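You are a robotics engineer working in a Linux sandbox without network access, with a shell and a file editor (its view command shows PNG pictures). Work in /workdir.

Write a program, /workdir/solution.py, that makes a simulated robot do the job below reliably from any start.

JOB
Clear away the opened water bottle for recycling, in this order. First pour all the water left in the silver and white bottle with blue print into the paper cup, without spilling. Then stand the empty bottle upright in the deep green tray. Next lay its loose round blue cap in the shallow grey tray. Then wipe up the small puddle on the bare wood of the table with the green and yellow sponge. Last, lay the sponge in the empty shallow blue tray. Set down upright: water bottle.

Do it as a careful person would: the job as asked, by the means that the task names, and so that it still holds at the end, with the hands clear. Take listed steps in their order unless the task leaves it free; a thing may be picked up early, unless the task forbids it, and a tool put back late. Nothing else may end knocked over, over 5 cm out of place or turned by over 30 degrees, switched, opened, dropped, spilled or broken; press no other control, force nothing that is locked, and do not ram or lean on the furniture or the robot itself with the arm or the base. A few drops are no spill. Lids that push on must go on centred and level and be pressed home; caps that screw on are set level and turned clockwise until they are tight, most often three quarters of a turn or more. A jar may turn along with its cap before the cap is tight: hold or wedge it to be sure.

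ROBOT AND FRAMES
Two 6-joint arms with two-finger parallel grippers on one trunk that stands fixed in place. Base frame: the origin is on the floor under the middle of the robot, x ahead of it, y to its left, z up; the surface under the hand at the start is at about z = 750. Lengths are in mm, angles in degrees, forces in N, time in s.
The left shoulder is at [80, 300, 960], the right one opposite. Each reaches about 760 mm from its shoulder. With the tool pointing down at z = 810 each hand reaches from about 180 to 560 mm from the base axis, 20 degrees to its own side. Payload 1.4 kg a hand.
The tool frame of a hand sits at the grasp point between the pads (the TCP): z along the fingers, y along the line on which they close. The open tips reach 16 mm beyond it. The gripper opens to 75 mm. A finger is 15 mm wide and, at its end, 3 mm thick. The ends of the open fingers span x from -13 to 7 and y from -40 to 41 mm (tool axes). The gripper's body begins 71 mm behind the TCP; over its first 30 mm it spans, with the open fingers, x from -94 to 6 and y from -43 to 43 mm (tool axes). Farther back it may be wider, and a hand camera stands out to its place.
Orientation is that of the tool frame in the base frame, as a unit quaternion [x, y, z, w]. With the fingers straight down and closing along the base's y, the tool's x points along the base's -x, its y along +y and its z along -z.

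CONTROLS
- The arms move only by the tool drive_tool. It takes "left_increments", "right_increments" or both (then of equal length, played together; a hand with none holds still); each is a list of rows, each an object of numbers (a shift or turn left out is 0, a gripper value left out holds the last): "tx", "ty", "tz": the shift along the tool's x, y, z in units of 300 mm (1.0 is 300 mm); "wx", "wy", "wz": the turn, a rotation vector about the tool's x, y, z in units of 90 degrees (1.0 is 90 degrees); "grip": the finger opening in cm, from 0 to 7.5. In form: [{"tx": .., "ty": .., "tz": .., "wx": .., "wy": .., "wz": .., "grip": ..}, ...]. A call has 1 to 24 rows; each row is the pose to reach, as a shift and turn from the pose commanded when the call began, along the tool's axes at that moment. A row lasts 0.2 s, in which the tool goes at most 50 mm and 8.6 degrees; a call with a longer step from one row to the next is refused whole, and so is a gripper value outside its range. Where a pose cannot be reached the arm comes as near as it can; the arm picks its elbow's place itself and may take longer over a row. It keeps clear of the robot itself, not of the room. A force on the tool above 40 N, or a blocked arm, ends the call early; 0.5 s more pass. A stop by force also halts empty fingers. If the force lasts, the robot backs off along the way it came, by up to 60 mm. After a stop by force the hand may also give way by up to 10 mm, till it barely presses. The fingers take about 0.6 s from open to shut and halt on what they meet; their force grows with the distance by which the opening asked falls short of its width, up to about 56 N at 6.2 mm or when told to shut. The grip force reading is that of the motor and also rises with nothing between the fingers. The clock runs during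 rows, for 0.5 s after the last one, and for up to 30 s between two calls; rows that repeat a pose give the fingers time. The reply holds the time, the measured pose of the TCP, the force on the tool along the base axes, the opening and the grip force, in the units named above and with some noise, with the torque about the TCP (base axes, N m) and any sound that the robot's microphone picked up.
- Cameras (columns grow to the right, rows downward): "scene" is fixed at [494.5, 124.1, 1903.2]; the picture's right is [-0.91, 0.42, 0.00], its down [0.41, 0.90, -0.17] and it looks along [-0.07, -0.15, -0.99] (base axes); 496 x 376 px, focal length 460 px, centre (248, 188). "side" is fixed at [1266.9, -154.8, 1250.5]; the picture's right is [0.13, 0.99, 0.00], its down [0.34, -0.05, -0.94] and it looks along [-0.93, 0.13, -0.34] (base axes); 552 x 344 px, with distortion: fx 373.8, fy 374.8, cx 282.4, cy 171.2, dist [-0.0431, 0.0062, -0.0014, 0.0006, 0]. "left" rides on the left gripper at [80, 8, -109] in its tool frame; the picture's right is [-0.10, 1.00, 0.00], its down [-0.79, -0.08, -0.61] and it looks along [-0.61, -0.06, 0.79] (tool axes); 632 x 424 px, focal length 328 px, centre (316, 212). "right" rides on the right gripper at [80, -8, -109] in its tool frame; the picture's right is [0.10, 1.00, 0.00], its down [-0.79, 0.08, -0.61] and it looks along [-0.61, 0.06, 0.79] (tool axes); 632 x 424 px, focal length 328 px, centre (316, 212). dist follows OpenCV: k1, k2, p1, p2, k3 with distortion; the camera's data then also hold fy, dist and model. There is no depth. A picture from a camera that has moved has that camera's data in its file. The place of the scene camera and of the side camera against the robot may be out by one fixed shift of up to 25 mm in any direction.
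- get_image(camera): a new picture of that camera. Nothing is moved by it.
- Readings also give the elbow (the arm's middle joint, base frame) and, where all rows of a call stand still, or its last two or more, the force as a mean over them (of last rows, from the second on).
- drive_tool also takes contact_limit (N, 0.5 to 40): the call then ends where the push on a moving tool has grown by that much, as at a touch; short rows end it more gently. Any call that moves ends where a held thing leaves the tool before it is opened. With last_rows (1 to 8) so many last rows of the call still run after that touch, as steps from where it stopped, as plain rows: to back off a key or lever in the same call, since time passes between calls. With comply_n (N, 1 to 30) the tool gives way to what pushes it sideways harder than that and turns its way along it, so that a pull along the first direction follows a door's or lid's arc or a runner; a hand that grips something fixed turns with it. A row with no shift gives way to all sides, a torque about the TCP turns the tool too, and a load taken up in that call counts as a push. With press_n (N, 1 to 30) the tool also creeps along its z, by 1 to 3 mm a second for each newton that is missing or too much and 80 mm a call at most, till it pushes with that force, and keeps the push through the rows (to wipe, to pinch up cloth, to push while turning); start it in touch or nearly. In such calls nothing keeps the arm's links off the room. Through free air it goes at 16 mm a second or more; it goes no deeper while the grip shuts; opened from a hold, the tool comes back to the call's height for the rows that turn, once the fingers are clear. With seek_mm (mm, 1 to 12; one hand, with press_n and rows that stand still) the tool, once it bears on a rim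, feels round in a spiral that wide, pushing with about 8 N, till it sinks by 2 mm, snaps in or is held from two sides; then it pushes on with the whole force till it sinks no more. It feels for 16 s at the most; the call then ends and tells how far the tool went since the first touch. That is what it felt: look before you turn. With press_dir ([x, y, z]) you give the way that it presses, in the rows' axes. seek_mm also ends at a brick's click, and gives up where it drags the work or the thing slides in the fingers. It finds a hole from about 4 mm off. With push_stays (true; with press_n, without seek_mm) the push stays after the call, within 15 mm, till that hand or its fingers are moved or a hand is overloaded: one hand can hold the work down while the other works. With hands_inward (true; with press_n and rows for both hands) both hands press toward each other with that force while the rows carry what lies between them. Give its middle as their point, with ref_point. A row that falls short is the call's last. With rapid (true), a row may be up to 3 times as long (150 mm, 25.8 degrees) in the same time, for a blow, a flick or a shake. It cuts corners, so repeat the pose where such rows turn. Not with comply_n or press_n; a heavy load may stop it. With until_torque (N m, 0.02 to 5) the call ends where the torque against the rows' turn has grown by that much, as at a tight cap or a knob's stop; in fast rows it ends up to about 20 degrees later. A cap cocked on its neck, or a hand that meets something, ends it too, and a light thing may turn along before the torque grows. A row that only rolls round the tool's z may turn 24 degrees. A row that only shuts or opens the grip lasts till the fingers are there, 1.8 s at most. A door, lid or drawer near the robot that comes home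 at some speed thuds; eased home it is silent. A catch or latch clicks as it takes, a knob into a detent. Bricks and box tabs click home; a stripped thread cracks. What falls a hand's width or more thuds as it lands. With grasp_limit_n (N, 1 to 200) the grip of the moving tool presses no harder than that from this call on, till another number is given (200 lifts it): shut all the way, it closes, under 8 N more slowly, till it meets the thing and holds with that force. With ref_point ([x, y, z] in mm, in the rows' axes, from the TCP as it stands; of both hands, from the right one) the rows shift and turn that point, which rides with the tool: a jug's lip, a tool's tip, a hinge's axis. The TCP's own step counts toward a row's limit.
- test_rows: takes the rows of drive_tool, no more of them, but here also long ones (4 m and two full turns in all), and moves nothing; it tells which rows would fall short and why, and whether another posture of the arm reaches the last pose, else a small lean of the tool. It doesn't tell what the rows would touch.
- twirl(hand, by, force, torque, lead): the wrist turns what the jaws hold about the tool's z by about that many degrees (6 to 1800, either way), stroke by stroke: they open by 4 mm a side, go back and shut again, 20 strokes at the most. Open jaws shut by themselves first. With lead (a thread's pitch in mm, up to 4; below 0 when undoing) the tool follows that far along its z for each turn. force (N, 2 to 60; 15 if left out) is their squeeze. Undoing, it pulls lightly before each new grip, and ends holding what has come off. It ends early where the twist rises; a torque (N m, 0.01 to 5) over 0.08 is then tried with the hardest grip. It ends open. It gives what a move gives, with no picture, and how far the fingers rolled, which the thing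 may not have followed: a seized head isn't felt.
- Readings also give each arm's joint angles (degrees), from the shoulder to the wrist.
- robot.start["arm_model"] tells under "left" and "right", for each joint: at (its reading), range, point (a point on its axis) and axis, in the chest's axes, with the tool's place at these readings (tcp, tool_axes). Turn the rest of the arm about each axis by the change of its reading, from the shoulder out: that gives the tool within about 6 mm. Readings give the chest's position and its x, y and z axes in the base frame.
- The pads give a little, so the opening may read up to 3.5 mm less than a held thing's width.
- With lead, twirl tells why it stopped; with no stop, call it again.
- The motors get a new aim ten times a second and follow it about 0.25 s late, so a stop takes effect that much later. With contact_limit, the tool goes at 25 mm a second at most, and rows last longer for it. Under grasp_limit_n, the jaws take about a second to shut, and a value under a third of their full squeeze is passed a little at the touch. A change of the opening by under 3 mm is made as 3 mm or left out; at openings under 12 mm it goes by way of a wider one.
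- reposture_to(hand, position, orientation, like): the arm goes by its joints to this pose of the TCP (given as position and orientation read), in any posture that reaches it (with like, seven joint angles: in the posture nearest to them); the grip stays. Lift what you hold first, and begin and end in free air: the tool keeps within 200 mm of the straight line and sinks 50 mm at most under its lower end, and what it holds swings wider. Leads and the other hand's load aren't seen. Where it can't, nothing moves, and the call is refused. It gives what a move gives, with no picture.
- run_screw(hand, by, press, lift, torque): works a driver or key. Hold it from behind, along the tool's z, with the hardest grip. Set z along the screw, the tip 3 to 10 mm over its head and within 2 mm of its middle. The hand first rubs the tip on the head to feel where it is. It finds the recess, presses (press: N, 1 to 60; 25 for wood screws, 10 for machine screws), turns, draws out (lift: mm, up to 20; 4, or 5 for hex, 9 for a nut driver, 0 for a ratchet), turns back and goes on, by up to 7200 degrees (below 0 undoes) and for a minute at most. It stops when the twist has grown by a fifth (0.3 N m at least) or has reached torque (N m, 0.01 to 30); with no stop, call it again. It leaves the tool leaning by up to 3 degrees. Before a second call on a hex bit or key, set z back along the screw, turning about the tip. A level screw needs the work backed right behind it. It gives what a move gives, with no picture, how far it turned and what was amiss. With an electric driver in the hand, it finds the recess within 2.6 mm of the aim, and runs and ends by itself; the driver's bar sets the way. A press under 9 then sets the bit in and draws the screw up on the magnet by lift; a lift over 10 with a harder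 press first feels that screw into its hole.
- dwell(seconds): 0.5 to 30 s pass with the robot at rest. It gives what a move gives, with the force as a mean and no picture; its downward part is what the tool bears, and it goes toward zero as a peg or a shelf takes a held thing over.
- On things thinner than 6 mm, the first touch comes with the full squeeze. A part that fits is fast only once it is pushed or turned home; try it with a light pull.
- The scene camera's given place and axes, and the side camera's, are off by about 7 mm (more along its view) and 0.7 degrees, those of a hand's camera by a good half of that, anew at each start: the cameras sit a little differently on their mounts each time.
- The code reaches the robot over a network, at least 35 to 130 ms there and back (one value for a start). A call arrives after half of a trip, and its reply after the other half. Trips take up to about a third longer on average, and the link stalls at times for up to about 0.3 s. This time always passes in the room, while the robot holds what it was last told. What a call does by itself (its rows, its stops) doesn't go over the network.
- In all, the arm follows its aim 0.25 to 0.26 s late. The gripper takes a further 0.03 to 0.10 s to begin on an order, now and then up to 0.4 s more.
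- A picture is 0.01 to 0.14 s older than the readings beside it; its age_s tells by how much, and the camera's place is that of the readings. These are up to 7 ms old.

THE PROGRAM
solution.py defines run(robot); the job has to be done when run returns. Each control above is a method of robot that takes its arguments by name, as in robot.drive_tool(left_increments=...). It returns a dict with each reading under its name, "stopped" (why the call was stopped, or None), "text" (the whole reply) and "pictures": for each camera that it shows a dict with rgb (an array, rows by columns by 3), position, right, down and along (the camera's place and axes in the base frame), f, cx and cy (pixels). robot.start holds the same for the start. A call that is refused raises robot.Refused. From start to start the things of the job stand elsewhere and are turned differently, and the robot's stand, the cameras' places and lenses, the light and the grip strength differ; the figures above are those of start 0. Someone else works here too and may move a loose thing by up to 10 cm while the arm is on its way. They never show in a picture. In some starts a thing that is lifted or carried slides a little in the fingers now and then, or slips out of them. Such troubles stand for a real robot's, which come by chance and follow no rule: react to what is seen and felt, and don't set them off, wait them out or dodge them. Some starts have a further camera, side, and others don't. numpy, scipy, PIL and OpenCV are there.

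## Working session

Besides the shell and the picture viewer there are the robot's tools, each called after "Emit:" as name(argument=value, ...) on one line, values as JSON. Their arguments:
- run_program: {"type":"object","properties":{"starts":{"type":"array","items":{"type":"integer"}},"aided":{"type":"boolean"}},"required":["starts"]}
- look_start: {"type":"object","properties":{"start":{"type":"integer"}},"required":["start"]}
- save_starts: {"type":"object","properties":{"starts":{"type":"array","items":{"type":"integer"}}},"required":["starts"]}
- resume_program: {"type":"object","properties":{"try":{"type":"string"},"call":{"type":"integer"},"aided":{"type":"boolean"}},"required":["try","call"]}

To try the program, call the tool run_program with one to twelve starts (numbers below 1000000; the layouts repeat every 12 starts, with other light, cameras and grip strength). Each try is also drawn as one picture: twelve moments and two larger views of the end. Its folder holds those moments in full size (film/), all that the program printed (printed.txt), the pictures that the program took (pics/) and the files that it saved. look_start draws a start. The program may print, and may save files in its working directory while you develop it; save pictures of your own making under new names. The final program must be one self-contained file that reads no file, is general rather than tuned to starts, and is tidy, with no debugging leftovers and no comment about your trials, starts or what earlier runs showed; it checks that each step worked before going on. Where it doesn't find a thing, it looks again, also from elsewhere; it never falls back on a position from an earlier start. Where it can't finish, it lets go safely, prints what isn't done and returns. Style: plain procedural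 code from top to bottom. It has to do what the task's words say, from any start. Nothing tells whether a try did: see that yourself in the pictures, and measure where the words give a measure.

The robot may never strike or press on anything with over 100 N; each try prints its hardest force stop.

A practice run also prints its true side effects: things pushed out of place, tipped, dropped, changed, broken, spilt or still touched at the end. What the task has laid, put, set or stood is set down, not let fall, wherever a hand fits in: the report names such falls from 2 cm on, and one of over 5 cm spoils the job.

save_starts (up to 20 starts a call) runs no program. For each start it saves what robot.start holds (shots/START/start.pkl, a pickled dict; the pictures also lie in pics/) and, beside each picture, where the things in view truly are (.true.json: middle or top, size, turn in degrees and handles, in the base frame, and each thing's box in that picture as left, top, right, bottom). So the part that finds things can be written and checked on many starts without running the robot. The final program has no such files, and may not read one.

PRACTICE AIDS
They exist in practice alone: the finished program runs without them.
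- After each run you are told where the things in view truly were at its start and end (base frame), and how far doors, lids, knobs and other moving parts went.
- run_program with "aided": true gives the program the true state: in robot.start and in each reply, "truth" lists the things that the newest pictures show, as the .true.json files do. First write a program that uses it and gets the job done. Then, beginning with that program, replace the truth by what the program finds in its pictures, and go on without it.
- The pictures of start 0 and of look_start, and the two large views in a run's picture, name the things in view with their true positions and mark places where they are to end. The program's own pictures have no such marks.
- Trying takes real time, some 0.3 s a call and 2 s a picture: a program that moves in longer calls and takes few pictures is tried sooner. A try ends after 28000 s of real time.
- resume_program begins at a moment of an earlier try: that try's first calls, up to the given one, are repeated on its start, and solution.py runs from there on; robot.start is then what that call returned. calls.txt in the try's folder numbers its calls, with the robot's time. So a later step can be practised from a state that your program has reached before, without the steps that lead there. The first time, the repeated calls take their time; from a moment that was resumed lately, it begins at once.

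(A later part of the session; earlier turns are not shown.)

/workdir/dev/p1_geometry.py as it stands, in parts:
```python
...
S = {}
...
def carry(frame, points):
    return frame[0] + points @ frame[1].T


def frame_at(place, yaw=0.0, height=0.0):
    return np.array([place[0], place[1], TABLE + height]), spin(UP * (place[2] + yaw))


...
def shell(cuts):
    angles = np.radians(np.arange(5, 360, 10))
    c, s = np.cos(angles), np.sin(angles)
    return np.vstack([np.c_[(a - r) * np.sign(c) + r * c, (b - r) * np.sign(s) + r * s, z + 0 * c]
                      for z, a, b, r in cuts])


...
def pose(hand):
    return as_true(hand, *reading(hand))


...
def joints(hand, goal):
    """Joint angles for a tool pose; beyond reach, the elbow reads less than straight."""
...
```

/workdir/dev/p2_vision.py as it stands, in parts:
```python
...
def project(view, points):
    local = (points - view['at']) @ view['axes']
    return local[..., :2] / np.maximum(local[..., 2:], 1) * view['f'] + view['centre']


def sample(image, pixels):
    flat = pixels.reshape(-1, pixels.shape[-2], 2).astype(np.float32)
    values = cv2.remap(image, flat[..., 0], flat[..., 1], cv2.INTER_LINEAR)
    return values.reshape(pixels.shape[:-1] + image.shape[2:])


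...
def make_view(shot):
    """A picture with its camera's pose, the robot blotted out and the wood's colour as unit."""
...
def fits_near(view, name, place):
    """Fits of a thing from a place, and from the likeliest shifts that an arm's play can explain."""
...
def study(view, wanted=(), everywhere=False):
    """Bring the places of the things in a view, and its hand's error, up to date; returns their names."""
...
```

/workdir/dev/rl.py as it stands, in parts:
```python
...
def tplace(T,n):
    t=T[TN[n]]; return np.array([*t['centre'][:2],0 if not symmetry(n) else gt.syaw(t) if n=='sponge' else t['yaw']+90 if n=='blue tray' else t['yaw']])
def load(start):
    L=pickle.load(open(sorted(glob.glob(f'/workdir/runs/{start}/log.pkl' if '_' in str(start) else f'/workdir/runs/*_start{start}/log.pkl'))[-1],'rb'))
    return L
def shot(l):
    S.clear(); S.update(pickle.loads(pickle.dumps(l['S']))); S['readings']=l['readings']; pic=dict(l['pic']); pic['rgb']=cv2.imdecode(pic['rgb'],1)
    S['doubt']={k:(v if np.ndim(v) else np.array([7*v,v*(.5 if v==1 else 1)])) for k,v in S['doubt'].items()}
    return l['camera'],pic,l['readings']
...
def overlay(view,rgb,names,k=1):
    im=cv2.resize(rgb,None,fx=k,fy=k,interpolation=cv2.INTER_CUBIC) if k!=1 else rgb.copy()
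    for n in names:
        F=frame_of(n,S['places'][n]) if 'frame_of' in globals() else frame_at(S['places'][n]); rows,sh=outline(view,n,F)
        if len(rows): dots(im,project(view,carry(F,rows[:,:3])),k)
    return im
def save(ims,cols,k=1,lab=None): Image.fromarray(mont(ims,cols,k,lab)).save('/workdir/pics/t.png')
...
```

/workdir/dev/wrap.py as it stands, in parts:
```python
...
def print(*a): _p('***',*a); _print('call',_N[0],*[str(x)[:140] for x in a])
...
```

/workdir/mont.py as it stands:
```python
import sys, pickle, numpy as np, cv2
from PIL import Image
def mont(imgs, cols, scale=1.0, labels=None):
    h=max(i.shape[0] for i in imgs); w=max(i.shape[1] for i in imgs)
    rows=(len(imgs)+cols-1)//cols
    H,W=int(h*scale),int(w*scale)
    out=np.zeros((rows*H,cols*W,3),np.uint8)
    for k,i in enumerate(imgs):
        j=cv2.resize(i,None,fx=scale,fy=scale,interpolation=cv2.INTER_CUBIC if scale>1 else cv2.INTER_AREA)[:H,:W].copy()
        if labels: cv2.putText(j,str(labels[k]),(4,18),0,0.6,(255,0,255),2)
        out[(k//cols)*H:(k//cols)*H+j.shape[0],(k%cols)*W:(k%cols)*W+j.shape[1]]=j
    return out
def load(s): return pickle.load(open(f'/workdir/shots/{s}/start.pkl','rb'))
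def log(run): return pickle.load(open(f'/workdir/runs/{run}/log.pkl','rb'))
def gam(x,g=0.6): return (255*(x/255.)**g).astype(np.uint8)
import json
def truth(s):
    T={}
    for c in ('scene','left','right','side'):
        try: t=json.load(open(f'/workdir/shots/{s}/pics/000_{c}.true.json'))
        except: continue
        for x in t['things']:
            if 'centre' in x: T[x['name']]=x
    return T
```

Emit:
run_program(starts=[25,26,27,28,29,32], aided=true)

```text
start 25: the program ran to its end; ended at 242 s after 227 calls; force stops 0; side effects: none; picture: runs/007_start25/film.png
truly, at the start (base frame, mm): water can middle [443.0, 144.0, 840.0], turned 125.0 degrees; paper cup middle [579.0, 118.0, 806.0], turned -88.0 degrees; green dice tray top [485.0, 362.0, 752.0], turned -92.0 degrees; water can cap middle [410.0, 0.0, 758.0], turned -90.0 degrees; grey plate tray top [596.0, -233.0, 752.0], turned 97.0 degrees; sponge middle [393.0, -96.0, 766.0]; blue card tray top [464.0, -269.0, 752.0], turned -126.0 degrees; blue card tray middle [464.0, -269.0, 755.0], turned 144.0 degrees; green dice tray middle [485.0, 362.0, 764.0], turned 178.0 degrees; grey plate tray middle [596.0, -233.0, 756.0], turned 7.0 degrees; white charging plug middle [711.0, -335.0, 754.0], turned 90.0 degrees; chip card reader middle [700.0, -416.0, 771.0], turned -180.0 degrees; laminated guide board middle [707.0, 430.0, 752.0], turned 180.0 degrees; rubber stamp middle [660.0, -530.0, 790.0], turned -90.0 degrees; round power plug middle [710.0, -135.0, 755.0], turned 90.0 degrees; spray bottle middle [410.0, -675.0, 885.0], turned -90.0 degrees
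truly, at the end (base frame, mm): water can middle [491.0, 353.0, 842.0], turned 148.0 degrees; paper cup middle [579.0, 118.0, 806.0], turned -88.0 degrees; green dice tray top [485.0, 362.0, 752.0], turned -92.0 degrees; water can cap middle [599.0, -234.0, 760.0], turned -143.0 degrees; grey plate tray top [596.0, -233.0, 752.0], turned 97.0 degrees; sponge middle [464.0, -266.0, 768.0]; blue card tray top [465.0, -267.0, 752.0], turned -126.0 degrees; spray bottle middle [410.0, -675.0, 885.0], turned -90.0 degrees; green dice tray middle [485.0, 362.0, 764.0], turned 178.0 degrees
truly, parts that move: touchscreen wallet side button slides from 0 (shut) to 0 (open) mm: -0 at the start, -0 to -0 on the way, -0 at the end; cased miner fan turns from 0 (shut) to 360 (open) degrees: 0 at the start, 0 to 0 on the way, 0 at the end; centre punch tip slides from 0 (shut) to 12 (open) mm: -0 at the start, -0 to -0 on the way, -0 at the end

start 26: the program ran to its end; ended at 256 s after 244 calls; force stops 0; side effects: sponge is still touched; picture: runs/007_start26/film.png
truly, at the start (base frame, mm): water can middle [547.0, 147.0, 840.0], turned 50.0 degrees; paper cup middle [507.0, -10.0, 806.0], turned 90.0 degrees; green dice tray top [447.0, 283.0, 752.0], turned 178.0 degrees; water can cap middle [360.0, -50.0, 758.0], turned -90.0 degrees; grey plate tray top [540.0, -250.0, 752.0], turned 0.0 degrees; sponge middle [374.0, -151.0, 766.0]; blue card tray top [379.0, -327.0, 752.0], turned -88.0 degrees; blue card tray middle [379.0, -327.0, 755.0], turned -178.0 degrees; green dice tray middle [447.0, 283.0, 764.0], turned 88.0 degrees; grey plate tray middle [540.0, -250.0, 756.0], turned -90.0 degrees; laminated guide board middle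 [657.0, 380.0, 752.0], turned 180.0 degrees; white charging plug middle [661.0, -385.0, 754.0], turned 90.0 degrees; round power plug middle [660.0, -185.0, 755.0], turned 90.0 degrees; chip card reader middle [650.0, -466.0, 771.0], turned -180.0 degrees; touchscreen wallet side button middle [631.0, -57.0, 757.0], slid to -0.0 (shut 0.0, open 0.0); rubber stamp middle [610.0, -580.0, 790.0], turned -90.0 degrees
truly, at the end (base frame, mm): water can middle [454.0, 275.0, 842.0], turned 16.0 degrees; paper cup middle [507.0, -10.0, 806.0], turned 90.0 degrees; green dice tray top [447.0, 283.0, 752.0], turned 178.0 degrees; water can cap middle [539.0, -247.0, 760.0], turned -93.0 degrees; grey plate tray top [540.0, -250.0, 752.0], turned 0.0 degrees; sponge middle [401.0, -45.0, 879.0]; blue card tray top [379.0, -327.0, 752.0], turned -88.0 degrees; grey plate tray middle [540.0, -250.0, 756.0], turned -90.0 degrees; black touchscreen wallet middle [666.0, -87.0, 756.0], turned -169.0 degrees; orange opening pick middle [677.0, -54.0, 751.0], turned 176.0 degrees; blue card tray middle [379.0, -327.0, 755.0], turned -178.0 degrees; round power plug middle [660.0, -185.0, 755.0], turned 90.0 degrees; clear usb dongle middle [708.0, -27.0, 755.0], turned 69.0 degrees; green dice tray middle [447.0, 283.0, 764.0], turned 88.0 degrees; oblong blank backup plate middle [733.0, 2.0, 753.0], turned 143.0 degrees; handwritten note card middle [745.0, -79.0, 751.0], turned -176.0 degrees
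truly, parts that move: touchscreen wallet side button slides from 0 (shut) to 0 (open) mm: -0 at the start, -0 to -0 on the way, -0 at the end; spray bottle trigger turns from 0 (shut) to 20 (open) degrees: -0 at the start, -0 to -0 on the way, -0 at the end; cased miner fan turns from 0 (shut) to 360 (open) degrees: 0 at the start, 0 to 0 on the way, 0 at the end
call 216 wipe: no room to wipe
call 225 wipe: no room to wipe
call 234 wipe: no room to wipe
call 243 wipe: no room to wipe
call 243 Not done: wipe

start 27: the program ran to its end; ended at 373 s after 337 calls; force stops 0; side effects: sponge is still touched; picture: runs/007_start27/film.png
truly, at the start (base frame, mm): water can middle [442.0, 3.0, 840.0], turned -13.0 degrees; paper cup middle [594.0, -19.0, 806.0], turned 27.0 degrees; green dice tray top [459.0, 250.0, 752.0], turned -83.0 degrees; water can cap middle [410.0, -100.0, 758.0], turned -90.0 degrees; grey plate tray top [590.0, -300.0, 752.0], turned 0.0 degrees; sponge middle [430.0, -201.0, 766.0]; blue card tray top [416.0, -355.0, 752.0], turned 10.0 degrees; blue card tray middle [416.0, -355.0, 755.0], turned -80.0 degrees; green dice tray middle [459.0, 250.0, 764.0], turned -173.0 degrees; grey plate tray middle [590.0, -300.0, 756.0], turned -90.0 degrees; laminated guide board middle [707.0, 330.0, 752.0], turned 180.0 degrees; round power plug middle [710.0, -235.0, 755.0], turned 90.0 degrees; white charging plug middle [711.0, -435.0, 754.0], turned 90.0 degrees; black touchscreen wallet middle [716.0, -137.0, 756.0], turned -169.0 degrees; chip card reader middle [700.0, -516.0, 771.0], turned -180.0 degrees; centre punch tip middle [673.0, 595.0, 758.0], slid to -0.0 (shut 0.0, open 12.0)
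truly, at the end (base frame, mm): water can middle [468.0, 239.0, 842.0], turned -11.0 degrees; paper cup middle [594.0, -19.0, 806.0], turned 27.0 degrees; green dice tray top [459.0, 250.0, 752.0], turned -83.0 degrees; water can cap middle [592.0, -302.0, 760.0], turned 170.0 degrees; grey plate tray top [590.0, -300.0, 752.0], turned 0.0 degrees; sponge middle [470.0, -73.0, 877.0]; blue card tray top [416.0, -355.0, 752.0], turned 10.0 degrees; black touchscreen wallet middle [716.0, -137.0, 756.0], turned -169.0 degrees; grey plate tray middle [590.0, -300.0, 756.0], turned -90.0 degrees; blue card tray middle [416.0, -355.0, 755.0], turned -80.0 degrees; round power plug middle [710.0, -235.0, 755.0], turned 90.0 degrees; clear usb dongle middle [758.0, -77.0, 755.0], turned 69.0 degrees; oblong blank backup plate middle [783.0, -48.0, 753.0], turned 143.0 degrees; green dice tray middle [459.0, 250.0, 764.0], turned -173.0 degrees; handwritten note card middle [795.0, -129.0, 751.0], turned -176.0 degrees; cased miner middle [840.0, 88.0, 772.0], turned -165.0 degrees
truly, parts that move: centre punch tip slides from 0 (shut) to 12 (open) mm: -0 at the start, -0 to -0 on the way, -0 at the end; spray bottle trigger turns from 0 (shut) to 20 (open) degrees: -0 at the start, -0 to -0 on the way, -0 at the end; cased miner fan turns from 0 (shut) to 360 (open) degrees: 0 at the start, 0 to 0 on the way, 0 at the end; touchscreen wallet side button slides from 0 (shut) to 0 (open) mm: -0 at the start, -0 to -0 on the way, -0 at the end
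call 204 wipe: no room to wipe
call 249 wipe: no room to wipe
call 292 wipe: no room to wipe
call 336 wipe: no room to wipe
call 336 Not done: wipe

start 28: the program ran to its end; ended at 254 s after 236 calls; force stops 0; side effects: none; picture: runs/007_start28/film.png
truly, at the start (base frame, mm): water can middle [513.0, 222.0, 840.0], turned -108.0 degrees; paper cup middle [526.0, 63.0, 806.0], turned 114.0 degrees; green dice tray top [453.0, 364.0, 752.0], turned 87.0 degrees; water can cap middle [410.0, 0.0, 758.0], turned -90.0 degrees; grey plate tray top [587.0, -300.0, 752.0], turned 3.0 degrees; sponge middle [407.0, -127.0, 766.0]; blue card tray top [443.0, -319.0, 752.0], turned -73.0 degrees; blue card tray middle [443.0, -319.0, 755.0], turned -163.0 degrees; green dice tray middle [453.0, 364.0, 764.0], turned -3.0 degrees; grey plate tray middle [587.0, -300.0, 756.0], turned -87.0 degrees; white charging plug middle [711.0, -335.0, 754.0], turned 90.0 degrees; chip card reader middle [700.0, -416.0, 771.0], turned -180.0 degrees; spray bottle trigger middle [410.0, -638.0, 975.0], turned to -0.0 degrees (shut 0.0, open 20.0); rubber stamp middle [660.0, -530.0, 790.0], turned -90.0 degrees; laminated guide board middle [707.0, 430.0, 752.0], turned 180.0 degrees; spray bottle middle [410.0, -675.0, 885.0], turned -90.0 degrees
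truly, at the end (base frame, mm): water can middle [462.0, 368.0, 842.0], turned -78.0 degrees; paper cup middle [527.0, 63.0, 806.0], turned 115.0 degrees; green dice tray top [453.0, 364.0, 752.0], turned 87.0 degrees; water can cap middle [588.0, -301.0, 760.0], turned -141.0 degrees; grey plate tray top [587.0, -300.0, 752.0], turned 3.0 degrees; sponge middle [443.0, -322.0, 768.0]; blue card tray top [443.0, -321.0, 752.0], turned -73.0 degrees; spray bottle trigger middle [410.0, -638.0, 975.0], turned to -0.0 degrees (shut 0.0, open 20.0); spray bottle middle [410.0, -675.0, 885.0], turned -90.0 degrees; green dice tray middle [453.0, 364.0, 764.0], turned -3.0 degrees; blue card tray middle [443.0, -321.0, 755.0], turned -163.0 degrees
truly, parts that move: spray bottle trigger turns from 0 (shut) to 20 (open) degrees: -0 at the start, -0 to -0 on the way, -0 at the end; touchscreen wallet side button slides from 0 (shut) to 0 (open) mm: -0 at the start, -0 to -0 on the way, -0 at the end; cased miner fan turns from 0 (shut) to 360 (open) degrees: 0 at the start, 0 to 0 on the way, 0 at the end; centre punch tip slides from 0 (shut) to 12 (open) mm: -0 at the start, -0 to -0 on the way, -0 at the end

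start 29: the program ran to its end; ended at 216 s after 200 calls; force stops 0; side effects: sponge was laid on the spill, not wiped over it; picture: runs/007_start29/film.png
truly, at the start (base frame, mm): water can middle [421.0, 177.0, 840.0], turned -29.0 degrees; paper cup middle [553.0, -1.0, 806.0], turned 1.0 degrees; green dice tray top [438.0, 396.0, 752.0], turned 45.0 degrees; water can cap middle [410.0, -50.0, 758.0], turned -90.0 degrees; grey plate tray top [600.0, -264.0, 752.0], turned 96.0 degrees; sponge middle [454.0, -245.0, 766.0]; blue card tray top [557.0, -401.0, 752.0], turned 88.0 degrees; green dice tray middle [438.0, 396.0, 764.0], turned -45.0 degrees; blue card tray middle [557.0, -401.0, 755.0], turned -2.0 degrees; grey plate tray middle [600.0, -264.0, 756.0], turned 6.0 degrees; laminated guide board middle [707.0, 380.0, 752.0], turned 180.0 degrees; white charging plug middle [711.0, -385.0, 754.0], turned 90.0 degrees; round power plug middle [710.0, -185.0, 755.0], turned 90.0 degrees; chip card reader middle [700.0, -466.0, 771.0], turned -180.0 degrees; spray bottle trigger middle [410.0, -688.0, 975.0], turned to -0.0 degrees (shut 0.0, open 20.0); rubber stamp middle [660.0, -580.0, 790.0], turned -90.0 degrees
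truly, at the end (base frame, mm): water can middle [446.0, 395.0, 842.0], turned 6.0 degrees; paper cup middle [553.0, -1.0, 806.0], turned 1.0 degrees; green dice tray top [438.0, 396.0, 752.0], turned 45.0 degrees; water can cap middle [599.0, -264.0, 760.0], turned -93.0 degrees; grey plate tray top [600.0, -264.0, 752.0], turned 96.0 degrees; sponge middle [450.0, -245.0, 766.0]; blue card tray top [557.0, -401.0, 752.0], turned 88.0 degrees; grey plate tray middle [600.0, -264.0, 756.0], turned 6.0 degrees; blue card tray middle [557.0, -401.0, 755.0], turned -2.0 degrees; round power plug middle [710.0, -185.0, 755.0], turned 90.0 degrees; black touchscreen wallet middle [716.0, -87.0, 756.0], turned -169.0 degrees; white charging plug middle [711.0, -385.0, 754.0], turned 90.0 degrees; orange opening pick middle [727.0, -54.0, 751.0], turned 176.0 degrees; green dice tray middle [438.0, 396.0, 764.0], turned -45.0 degrees; chip card reader middle [700.0, -466.0, 771.0], turned -180.0 degrees; clear usb dongle middle [758.0, -27.0, 755.0], turned 69.0 degrees
truly, parts that move: spray bottle trigger turns from 0 (shut) to 20 (open) degrees: -0 at the start, -0 to -0 on the way, -0 at the end; cased miner fan turns from 0 (shut) to 360 (open) degrees: 0 at the start, 0 to 0 on the way, 0 at the end
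call 165 wipe: the sponge is no longer in sight
call 176 wipe: the sponge is no longer in sight
call 187 wipe: the sponge is no longer in sight
call 198 wipe: the sponge is no longer in sight
call 199 Not done: wipe

start 32: the program ran to its end; ended at 216 s after 208 calls; force stops 0; side effects: sponge was laid on the spill, not wiped over it; picture: runs/007_start32/film.png
truly, at the start (base frame, mm): water can middle [482.0, 174.0, 840.0], turned 135.0 degrees; paper cup middle [545.0, 53.0, 806.0], turned 20.0 degrees; green dice tray top [534.0, 339.0, 752.0], turned -91.0 degrees; water can cap middle [410.0, 0.0, 758.0], turned -90.0 degrees; grey plate tray top [546.0, -197.0, 752.0], turned 11.0 degrees; sponge middle [384.0, -151.0, 766.0]; blue card tray top [448.0, -356.0, 752.0], turned -91.0 degrees; blue card tray middle [448.0, -356.0, 755.0], turned 179.0 degrees; green dice tray middle [534.0, 339.0, 764.0], turned 179.0 degrees; grey plate tray middle [546.0, -197.0, 756.0], turned -79.0 degrees; white charging plug middle [711.0, -335.0, 754.0], turned 90.0 degrees; chip card reader middle [700.0, -416.0, 771.0], turned -180.0 degrees; spray bottle trigger middle [410.0, -638.0, 975.0], turned to -0.0 degrees (shut 0.0, open 20.0); rubber stamp middle [660.0, -530.0, 790.0], turned -90.0 degrees; laminated guide board middle [707.0, 430.0, 752.0], turned 180.0 degrees; round power plug middle [710.0, -135.0, 755.0], turned 90.0 degrees
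truly, at the end (base frame, mm): water can middle [543.0, 333.0, 842.0], turned 159.0 degrees; paper cup middle [545.0, 53.0, 806.0], turned 20.0 degrees; green dice tray top [534.0, 339.0, 752.0], turned -91.0 degrees; water can cap middle [547.0, -197.0, 760.0], turned -100.0 degrees; grey plate tray top [546.0, -197.0, 752.0], turned 11.0 degrees; sponge middle [374.0, -155.0, 766.0]; blue card tray top [448.0, -356.0, 752.0], turned -91.0 degrees; grey plate tray middle [546.0, -197.0, 756.0], turned -79.0 degrees; blue card tray middle [448.0, -356.0, 755.0], turned 179.0 degrees; round power plug middle [710.0, -135.0, 755.0], turned 90.0 degrees; black touchscreen wallet middle [716.0, -37.0, 756.0], turned -169.0 degrees; white charging plug middle [711.0, -335.0, 754.0], turned 90.0 degrees
truly, parts that move: spray bottle trigger turns from 0 (shut) to 20 (open) degrees: -0 at the start, -0 to -0 on the way, -0 at the end; cased miner fan turns from 0 (shut) to 360 (open) degrees: 0 at the start, 0 to 0 on the way, 0 at the end
call 166 wipe: the sponge is no longer in sight
call 182 wipe: the sponge is no longer in sight
call 195 wipe: the sponge is no longer in sight
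call 206 wipe: the sponge is no longer in sight
call 207 Not done: wipe
```

```bash
cd /workdir && for s in 26 27; do echo == $s; grep -n -E "wet|wipe_over|\*\*\*" runs/007_start$s/dev.txt | cut -c1-150 | head -32; done; for s in 29 32; do echo == $s; grep -n -E " wipe|\*\*\*" runs/007_start$s/dev.txt | grep -v " go " | cut -c1-170 | head -12; done
```

```text
== 26
11:  wet scene 223 1.0 [ 501.5 -124. ] [72. 70.]
161:  wet right 223 0.68 [ 487.1 -107.1] [68. 78.]
164:  wet right 215 0.62 [ 487.2 -104. ] [66. 74.]
168:  wet right 279 1.0 [ 493.9 -128.1] [76. 68.]
169: go 191 wipe/wipe_over/travel right 14 t 203.4 at [ 498.9 -124.   810.3] err [-6.3 -1.5 -2.8] 0.8 F [-6.9, -2.6, 1.5] w 44.6
171: go 193 wipe/wipe_over/settle right 2 t 204.4 at [ 506.9 -121.1  791.1] err [1.7 1.4 1. ] 0.4 F [-5.7, -2.3, 1.7] w 44.6
172: go 194 wipe/wipe_over right 6 t 206.2 at [ 510.8 -120.9  780.1] err [5.6 1.6 6. ] 1.3 F [-0.8, 0.2, 4.0] w 44.6
174: go 196 wipe/wipe_over right 15 t 209.8 at [ 478.  -118.6  769.7] err [ 56.2  13.6 -10.4] 12.7 F [6.4, -0.1, 4.7] w 45.0
176: go 198 wipe/wipe_over right 5 t 211.5 at [ 439.7 -130.6  780. ] err [-38.3 -12.  -44.7] 11.8 F [0.1, -1.1, -3.7] w 44.6
178: go 200 wipe/wipe_over/travel right 4 t 212.9 at [ 495.  -102.2  810.6] err [-8.   1.3 -2.4] 1.6 F [-6.4, -2.7, -0.3] w 44.6
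179: go 201 wipe/wipe_over/settle right 2 t 213.9 at [ 505.7 -102.4  795.3] err [2.7 1.1 5.2] 0.5 F [-0.8, 0.1, 1.6] w 44.6
180: go 202 wipe/wipe_over/settle right 1 t 214.7 at [ 502.6 -104.4  788.9] err [-0.4 -0.8 -1.2] 0.4 F [2.1, 1.6, 0.8] w 44.6
181: go 203 wipe/wipe_over right 5 t 216.2 at [ 504.5 -102.6  778.9] err [1.5 0.9 4.9] 0.5 F [-0.5, 1.2, 4.2] w 44.6
183: go 205 wipe/wipe_over right 15 t 219.9 at [476.1 -98.2 769.9] err [56.5 15.1 -9.1] 13.0 F [7.0, -0.4, 4.6] w 45.0
185: go 207 wipe/wipe_over right 5 t 221.5 at [ 438.7 -111.3  779.9] err [-37.4 -13.1 -45. ] 12.1 F [-0.3, -0.9, -2.3] w 44.6
190:  wet right 50 0.46 [514.9 -82.6] [42. 18.]
193:  wet right 39 0.6 [504.2 -81.2] [46. 16.]
197:  wet right 58 1.0 [ 507.9 -158.5] [20. 14.]
198:*** wipe: no room to wipe
203:  wet right 21 0.6 [493.8 -78.3] [16. 16.]
206:  wet right 61 0.57 [504.9 -83.3] [44. 20.]
210:  wet right 54 1.0 [ 505.8 -161. ] [18. 14.]
211:*** wipe: no room to wipe
216:  wet right 25 0.63 [492.2 -78.7] [16. 14.]
219:  wet right 30 0.58 [492.7 -82.6] [16. 24.]
223:  wet right 54 1.0 [ 505.  -160.8] [18. 14.]
224:*** wipe: no room to wipe
229:  wet right 19 0.64 [488.2 -78.1] [12.  8.]
232:  wet right 54 0.59 [502.5 -84.1] [38. 24.]
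236:  wet right 59 1.0 [ 504.3 -160.8] [18. 14.]
237:*** wipe: no room to wipe
238:*** Not done: wipe
== 27
11:  wet scene 372 1.0 [ 559.5 -187. ] [70. 86.]
153:  wet right 167 0.29 [ 530.  -175.8] [58. 64.]
156:  wet right 178 0.28 [ 532.1 -173.6] [60. 62.]
160:  wet right 338 1.0 [ 557.  -192.3] [76. 84.]
161: go 180 wipe/wipe_over/travel right 14 t 198.7 at [ 568.5 -188.5  820.7] err [3.3 0.2 7.2] 0.8 F [4.4, 0.0, 0.4] w 44.5
163: go 182 wipe/wipe_over/settle right 3 t 200.1 at [ 563.6 -188.9  790.2] err [-1.7 -0.3 -0.4] 0.2 F [-0.2, 0.5, 2.5] w 44.5
164: go 183 wipe/wipe_over right 6 t 201.9 at [ 566.2 -188.6  780.3] err [0.9 0.1 5.7] 0.2 F [-1.6, 0.5, 4.4] w 44.9
166: go 185 wipe/wipe_over right 15 t 205.6 at [ 544.1 -204.4  770.4] err [53.6 22.7 -9.9] 13.3 F [5.8, 3.9, 6.1] w 44.9
168: go 187 wipe/wipe_over right 5 t 207.3 at [ 511.3 -216.4  779.2] err [-32.8 -12.  -46.2] 10.8 F [1.3, 0.4, -2.7] w 44.9
170: go 189 wipe/wipe_over/travel right 4 t 208.9 at [ 541.9 -171.   811.2] err [-10.3  -7.6  -2.3] 3.1 F [-7.9, -2.2, 0.7] w 44.5
171: go 190 wipe/wipe_over/settle right 3 t 210.1 at [ 554.  -164.4  791.9] err [ 1.7 -1.1  1.3] 0.1 F [0.9, -0.6, 1.5] w 44.5
172: go 191 wipe/wipe_over right 6 t 211.9 at [ 555.5 -161.3  780.6] err [3.3 2.1 6. ] 0.7 F [0.9, 0.5, 4.2] w 44.9
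174: go 193 wipe/wipe_over right 15 t 215.6 at [ 527.9 -178.6  771. ] err [50.3 23.2 -9.5] 13.2 F [6.1, 2.7, 3.4] w 44.9
176: go 195 wipe/wipe_over right 5 t 217.4 at [ 492.6 -190.8  780.1] err [-35.3 -12.2 -45.9] 11.8 F [-0.2, -0.1, -2.7] w 44.9
181:  wet right 0 0.19
184:  wet right 0 0.3
188:  wet right 33 1.0 [ 570.  -233.2] [16.  8.]
189:*** wipe: no room to wipe
196:  wet right 0 0.27
199:  wet right 0 0.23
203:  wet right 33 1.0 [ 569.4 -233.4] [18.  8.]
204: go 216 wipe/wipe_over/travel right 14 t 237.2 at [ 523.  -176.9  818.5] err [2.7 5.9 4.9] 0.7 F [-4.0, -1.0, 0.9] w 44.5
206: go 218 wipe/wipe_over/settle right 3 t 238.6 at [ 520.4 -182.4  792.1] err [0.1 0.4 1.5] 0.4 F [-0.5, -0.1, 1.8] w 44.5
207: go 219 wipe/wipe_over right 6 t 240.4 at [ 521.2 -183.8  781.5] err [ 0.9 -1.   6.9] 0.4 F [-5.4, -1.7, 4.0] w 44.9
209: go 221 wipe/wipe_over right 11 t 243.3 at [ 506.6 -159.9  775.8] err [ 27.1 -21.2  -5.7] 7.1 F [5.4, -3.0, 4.9] w 44.9
211: go 223 wipe/wipe_over right 5 t 245.0 at [ 479.9 -149.2  796.6] err [-26.7  10.7 -34.2] 8.3 F [0.8, -0.5, -2.1] w 44.5
213: go 225 wipe/wipe_over/travel right 4 t 246.6 at [ 551.6 -174.1  826.2] err [ 1.   5.2 12.6] 1.8 F [-6.5, -2.9, 0.5] w 44.5
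214: go 226 wipe/wipe_over/settle right 4 t 248.0 at [ 551.6 -175.   794.3] err [1.  4.3 3.7] 0.6 F [4.8, 3.2, 0.9] w 44.5
215: go 227 wipe/wipe_over/settle right 1 t 248.8 at [ 552.2 -179.5  789.4] err [ 1.7 -0.2 -1.1] 0.2 F [1.7, 1.4, 1.3] w 44.5
216: go 228 wipe/wipe_over right 5 t 250.4 at [ 552.7 -179.9  782.6] err [ 2.2 -0.6  8.1] 0.5 F [-3.8, -1.7, 3.0] w 44.9
218: go 230 wipe/wipe_over right 14 t 253.9 at [ 529.1 -144.5  775.1] err [ 31.4 -22.5  -7.5] 8.6 F [7.2, -1.1, 4.9] w 44.9
220: go 232 wipe/wipe_over right 5 t 255.7 at [ 498.9 -136.8  787.4] err [-30.2   7.7 -42.7] 9.2 F [0.0, -1.0, -2.9] w 44.5
== 29
134:  look 82 wipe/fetch/find scene  -> bottl,cup,spong,green,grey  
136:  look 83 wipe/fetch/find right sponge -> spong,cap,blue ,grey   d [ 3.5 -4.2  1.8] tilt [ 0.6 -2.7 -2.9]
138:  look 84 wipe/fetch/stays right sponge -> spong  d [ 2.7  2.5 -0.6] tilt [ 0.7 -3.2 -2.9]
140:  look 85 wipe/fetch/home_in/stays right sponge -> spong  d [-0.7 -0.1 -0.4] tilt [ 1.  -3.6 -2.9]
142:  look 86 wipe/fetch/home_in/stays right sponge ->  MISS d [0. 0. 0.] tilt [ 1.  -3.6 -2.9]
143:  look 87 wipe/fetch/home_in/stays right sponge ->  MISS d [0. 0. 0.] tilt [ 1.  -3.6 -2.9]
144:*** wipe: the sponge is no longer in sight
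146:  look 88 wipe/fetch/find scene  -> bottl,cup,cap,green,grey ,blue  
148:  look 89 wipe/fetch/find right sponge -> spong,cap,blue ,grey   d [-6.3 -2.4 -1.1] tilt [ 0.6 -3.8 -2.9]
150:  look 90 wipe/fetch/stays right sponge -> spong  d [3.4 1.1 0.9] tilt [ 0.7 -4.2 -2.9]
152:  look 91 wipe/fetch/home_in/stays right sponge -> spong  d [-0.3  0.7  0.3] tilt [ 0.9 -4.4 -2.9]
154:  look 92 wipe/fetch/home_in/stays right sponge ->  MISS d [0. 0. 0.] tilt [ 0.9 -4.4 -2.9]
== 32
132:  look 83 wipe/fetch/find scene  -> cup,spong,cap,green,grey  
134:  look 84 wipe/fetch/find right sponge -> spong,grey   d [-0.8  1.3 -0.6] tilt [ 0.3 -0.7  0.2]
136:  look 85 wipe/fetch/stays right sponge -> spong  d [ 1.9 -2.5 -1.2] tilt [ 0.7 -0.7  0.2]
138:  look 86 wipe/fetch/home_in/stays right sponge -> spong  d [0.1 0.  1.6] tilt [ 1.3 -0.5  0.2]
140:  look 87 wipe/fetch/home_in/stays right sponge -> spong  d [0.4 0.6 0.9] tilt [ 1.7 -0.2  0.2]
142:  look 88 wipe/fetch/home_in/stays right sponge ->  MISS d [0. 0. 0.] tilt [ 1.7 -0.2  0.2]
143:  look 89 wipe/fetch/home_in/stays right sponge ->  MISS d [0. 0. 0.] tilt [ 1.7 -0.2  0.2]
144:*** wipe: the sponge is no longer in sight
146:  look 90 wipe/fetch/find scene  -> cup,spong,cap,green,grey ,blue  
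148:  look 91 wipe/fetch/find right sponge -> spong,grey   d [ 2.5  0.9 -1.3] tilt [ 1.3 -0.4  0.2]
150:  look 92 wipe/fetch/stays right sponge -> spong  d [ 0.6 -0.9 -0.5] tilt [ 1.2 -0.4  0.2]
152:  look 93 wipe/fetch/home_in/stays right sponge -> spong  d [-0.2  0.6  1.9] tilt [ 1.5 -0.2  0.2]
```

```bash
cd /workdir && sed -n 159,197p runs/007_start26/dev.txt | grep -E "look|xpic" | cut -c1-100; rm -f pics/t.png; cat > /tmp/t.py <<'EOF'
from rl import *
ims=[];lab=[]
for s,ii in ((29,(85,86)),(32,(88,))):
    L=load(s)
    for i in ii:
        sh=shot(L[i]); v=make_view(sh); fs=fits_near(v,'sponge',S['places']['sponge']); print(s,i,[(round(f['quality'],2),round(f['share'],2)) for f in fs])
        f=max(fs,key=lambda f:f['score']); S['places']['sponge']=f['place']; ims.append(overlay(f['view'],sh[1]['rgb'],['sponge'])); lab.append(f'{s}:{i}')
L=load(26)
ii=[i for i,l in enumerate(L) if l['who']=='wipe/see_water' or l['who']=='wipe/wipe_over+x']
for i in ii[:2]+ii[2:3]+ii[4:6]+ii[11:12]: ims.append(shot(L[i])[1]['rgb']); lab.append(f'26:{i} '+L[i]['who'])
save(ims,3,0.8,lab)
EOF
./py /tmp/t.py
```

```text
  xpic 97
  look 98 wipe/see_water right  -> cup  d [ 0.5 -0.9  1.4] tilt [0.4 2.4 2.1]
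  look 99 wipe/see_water right  -> cup  d [-0.6 -0.9 -0.1] tilt [0.7 2.  2.1]
  xpic 100
  look 101 wipe/see_water right  -> green  d [-0.7 -3.3 -2.1] tilt [0.6 2.  2.1]
  xpic 102
  xpic 103
  xpic 104
  xpic 105
  xpic 106
  xpic 107
  xpic 108
  xpic 109
  look 110 wipe/see_water right  -> cup  d [-0.7  1.1  1.4] tilt [0.9 1.8 2.1]
  look 111 wipe/see_water right  -> cup  d [-0.4 -0.1 -1.4] tilt [0.9 1.7 2.1]
  xpic 112
  look 113 wipe/see_water right  -> cap,green  d [ 3.  -0.9 -1.4] tilt [0.5 1.9 2.3]
29 85 [(np.float64(0.55), np.float64(1.0)), (np.float64(0.55), np.float64(1.0)), (np.float64(0.52), np.float64(1.0)), (np.float64(0.54), np.float64(1.0))]
29 86 [(np.float64(0.34), np.float64(0.98)), (np.float64(0.34), np.float64(0.99)), (np.float64(0.32), np.float64(1.0)), (np.float64(0.32), np.float64(0.99))]
32 88 [(np.float64(0.03), np.float64(0.96)), (np.float64(0.05), np.float64(0.96)), (np.float64(0.01), np.float64(0.92)), (np.float64(0.03), np.float64(0.95))]
```

View /workdir/pics/t.png

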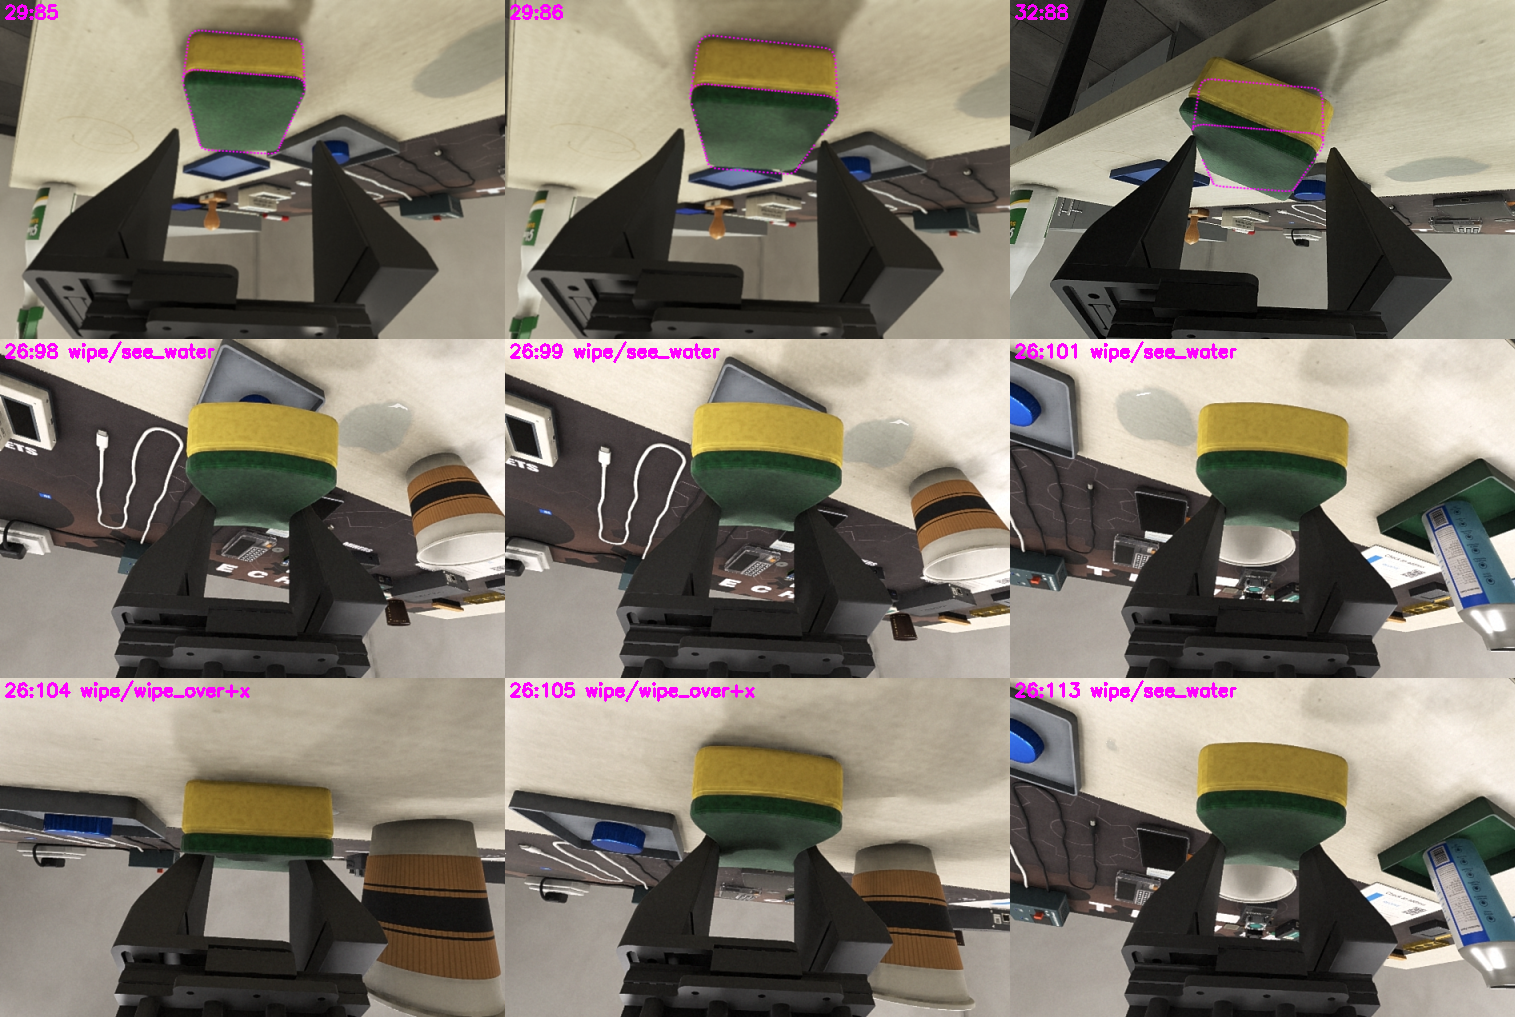

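```bash
cd /workdir && sed -n 132,147p runs/007_start32/dev.txt | cut -c1-170; cat > /tmp/t.py <<'EOF'
from rl import *
ims=[];lab=[]
L=load(32)
for i in (84,85,86,87,88):
    l=L[i]; sh=shot(l); v=make_view(sh); f=study(v,('sponge',)); print(i,S['places']['sponge'],tplace(l['truth'],'sponge'),pose('right')[0],joints('right',pose('right')))
    ims.append(overlay(v,sh[1]['rgb'],['sponge'])); lab.append(i)
save(ims,3,0.8,lab)
for s in (25,26,27,28,29,32):
  L=load(s)
  for i,l in enumerate(L):
    if l['who'].startswith('wipe/fetch') and l['camera']=='right' and '+' not in l['who'] and i<95:
        sh=shot(l); v=make_view(sh); f=max(fits_near(v,'sponge',S['places']['sponge']),key=lambda f:f['score']); F=frame_at(f['place'])
        top=carry(F,shell([(31.4,25,17,0)])); px=sample(v['image'],project(f['view'],top)); li=px.mean(axis=1)+.01
        print(s,i,round(f['quality'],2),np.round([li.mean(),((px[:,2]-px[:,0])/li).mean(),(1.5*(px[:,1]+.01-li)/li).mean()],2).tolist(),end=' | ')
  print()
EOF
rm -f pics/t.png; ./py /tmp/t.py
```

```text
  look 83 wipe/fetch/find scene  -> cup,spong,cap,green,grey  
 go 156 wipe/fetch/find/travel right 7 t 161.7 at [ 312.5 -174.   915.2] err [ 1.6 -1.8  5.1] 0.8 F [4.1, 0.8, 1.1] w 75.0
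  look 84 wipe/fetch/find right sponge -> spong,grey   d [-0.8  1.3 -0.6] tilt [ 0.3 -0.7  0.2]
 go 158 wipe/fetch/travel right 13 t 165.3 at [ 341.9 -116.7  826.2] err [-3.3 -1.6  0. ] 0.3 F [-0.9, -0.9, 1.7] w 75.0
  look 85 wipe/fetch/stays right sponge -> spong  d [ 1.9 -2.5 -1.2] tilt [ 0.7 -0.7  0.2]
 go 160 wipe/fetch/home_in right 1 t 166.4 at [ 346.  -118.2  815.7] err [-2.3 -1.6 -2.2] 0.7 F [-1.7, -0.9, -0.7] w 75.0
  look 86 wipe/fetch/home_in/stays right sponge -> spong  d [0.1 0.  1.6] tilt [ 1.3 -0.5  0.2]
 go 162 wipe/fetch/home_in right 3 t 167.7 at [ 363.9 -119.7  800.1] err [4.5 6.2 3.8] 1.5 F [-0.7, 0.3, 2.3] w 75.0
  look 87 wipe/fetch/home_in/stays right sponge -> spong  d [0.4 0.6 0.9] tilt [ 1.7 -0.2  0.2]
 go 164 wipe/fetch/home_in right 1 t 169.5 at [ 358.5 -127.3  794.3] err [-0.8 -1.1 -2. ] 0.5 F [1.8, 3.6, -0.2] w 75.0
  look 88 wipe/fetch/home_in/stays right sponge ->  MISS d [0. 0. 0.] tilt [ 1.7 -0.2  0.2]
  look 89 wipe/fetch/home_in/stays right sponge ->  MISS d [0. 0. 0.] tilt [ 1.7 -0.2  0.2]
*** wipe: the sponge is no longer in sight
 go 167 withdraw right 5 t 173.3 at [ 333.3 -113.8  833.6] err [-1.9 -6.4 -6.4] 1.6 F [0.3, -1.3, -2.1] w 75.0
  look 90 wipe/fetch/find scene  -> cup,spong,cap,green,grey ,blue  
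 go 169 wipe/fetch/find/travel right 13 t 176.9 at [ 310.2 -165.9  913.8] err [0.8 5.4 3.7] 1.2 F [0.8, 0.7, -0.7] w 75.0
84 [ 375.  -139.5  140.7] [ 384.  -151.   141.3] [ 312.1 -173.   914.6] [ 23.6  -0.8 119.9  43.8  89.3  -3.6]
85 [ 373.7 -137.7  140.2] [ 384.  -151.   141.3] [ 342.8 -118.3  824.6] [ 39.5  20.5 118.3  34.7 123.3  77. ]
86 [ 373.6 -137.7  140. ] [ 384.  -151.   141.3] [ 344.8 -117.3  816.7] [ 39.5  22.8 117.6  34.  124.1  77.4]
87 [ 373.3 -138.2  139.6] [ 384.  -151.   141.3] [ 362.9 -118.5  800.6] [ 37.3  25.7 118.2  26.8 124.2  75. ]
88 [ 373.3 -138.2  139.6] [ 380. -156.  142.] [ 358.5 -127.3  794.3] [ 36.8  26.1 119.5  26.3 124.6  74.3]
25 84 0.87 [0.3199999928474426, 0.1899999976158142, 0.44999998807907104] | 25 85 0.72 [0.4000000059604645, 0.14000000059604645, 0.27000001072883606] | 25 86 0.63 [0.4099999964237213, 0.14000000059604645, 0.25] | 25 87 0.54 [0.4099999964237213, 0.14000000059604645, 0.23000000417232513] | 25 88 0.42 [0.4000000059604645, 0.12999999523162842, 0.20000000298023224] | 
26 87 0.86 [0.3499999940395355, 0.1899999976158142, 0.49000000953674316] | 26 88 0.78 [0.4399999976158142, 0.17000000178813934, 0.28999999165534973] | 26 89 0.63 [0.4300000071525574, 0.17000000178813934, 0.25999999046325684] | 26 90 0.42 [0.4000000059604645, 0.15000000596046448, 0.20999999344348907] | 26 91 0.45 [0.4000000059604645, 0.17000000178813934, 0.2199999988079071] | 26 92 0.46 [0.4000000059604645, 0.15000000596046448, 0.2199999988079071] | 26 93 0.43 [0.4000000059604645, 0.14000000059604645, 0.20999999344348907] | 
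27 86 0.88 [0.3799999952316284, 0.20999999344348907, 0.5199999809265137] | 27 87 0.83 [0.3700000047683716, 0.1599999964237213, 0.3499999940395355] | 27 88 0.85 [0.3499999940395355, 0.15000000596046448, 0.3199999928474426] | 27 89 0.85 [0.3700000047683716, 0.14000000059604645, 0.28999999165534973] | 27 90 0.77 [0.38999998569488525, 0.14000000059604645, 0.27000001072883606] | 
28 81 0.87 [0.3499999940395355, 0.1899999976158142, 0.4699999988079071] | 28 82 0.8 [0.36000001430511475, 0.11999999731779099, 0.30000001192092896] | 28 83 0.71 [0.33000001311302185, 0.11999999731779099, 0.25999999046325684] | 28 84 0.44 [0.3499999940395355, 0.10000000149011612, 0.20999999344348907] | 28 85 0.49 [0.3499999940395355, 0.10000000149011612, 0.20999999344348907] | 
29 83 0.89 [0.3400000035762787, 0.18000000715255737, 0.47999998927116394] | 29 84 0.68 [0.4399999976158142, 0.15000000596046448, 0.2800000011920929] | 29 85 0.55 [0.44999998807907104, 0.15000000596046448, 0.25] | 29 86 0.34 [0.44999998807907104, 0.14000000059604645, 0.20000000298023224] | 29 87 0.33 [0.44999998807907104, 0.14000000059604645, 0.20000000298023224] | 29 89 0.87 [0.3499999940395355, 0.18000000715255737, 0.4699999988079071] | 29 90 0.8 [0.4300000071525574, 0.1599999964237213, 0.28999999165534973] | 29 91 0.65 [0.4399999976158142, 0.15000000596046448, 0.25] | 29 92 0.39 [0.4300000071525574, 0.12999999523162842, 0.20999999344348907] | 29 93 0.36 [0.4399999976158142, 0.14000000059604645, 0.20000000298023224] | 
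32 84 0.84 [0.3199999928474426, 0.11999999731779099, 0.49000000953674316] | 32 85 0.74 [0.41999998688697815, 0.17000000178813934, 0.28999999165534973] | 32 86 0.65 [0.41999998688697815, 0.15000000596046448, 0.25999999046325684] | 32 87 0.46 [0.41999998688697815, 0.1599999964237213, 0.23000000417232513] | 32 88 0.05 [0.47999998927116394, 0.12999999523162842, 0.14000000059604645] | 32 89 0.04 [0.5799999833106995, 0.11999999731779099, 0.12999999523162842] | 32 91 0.84 [0.3100000023841858, 0.15000000596046448, 0.5] | 32 92 0.76 [0.41999998688697815, 0.1599999964237213, 0.3100000023841858] | 32 93 0.66 [0.41999998688697815, 0.1599999964237213, 0.2800000011920929] | 32 94 0.55 [0.4300000071525574, 0.15000000596046448, 0.25] | 
```

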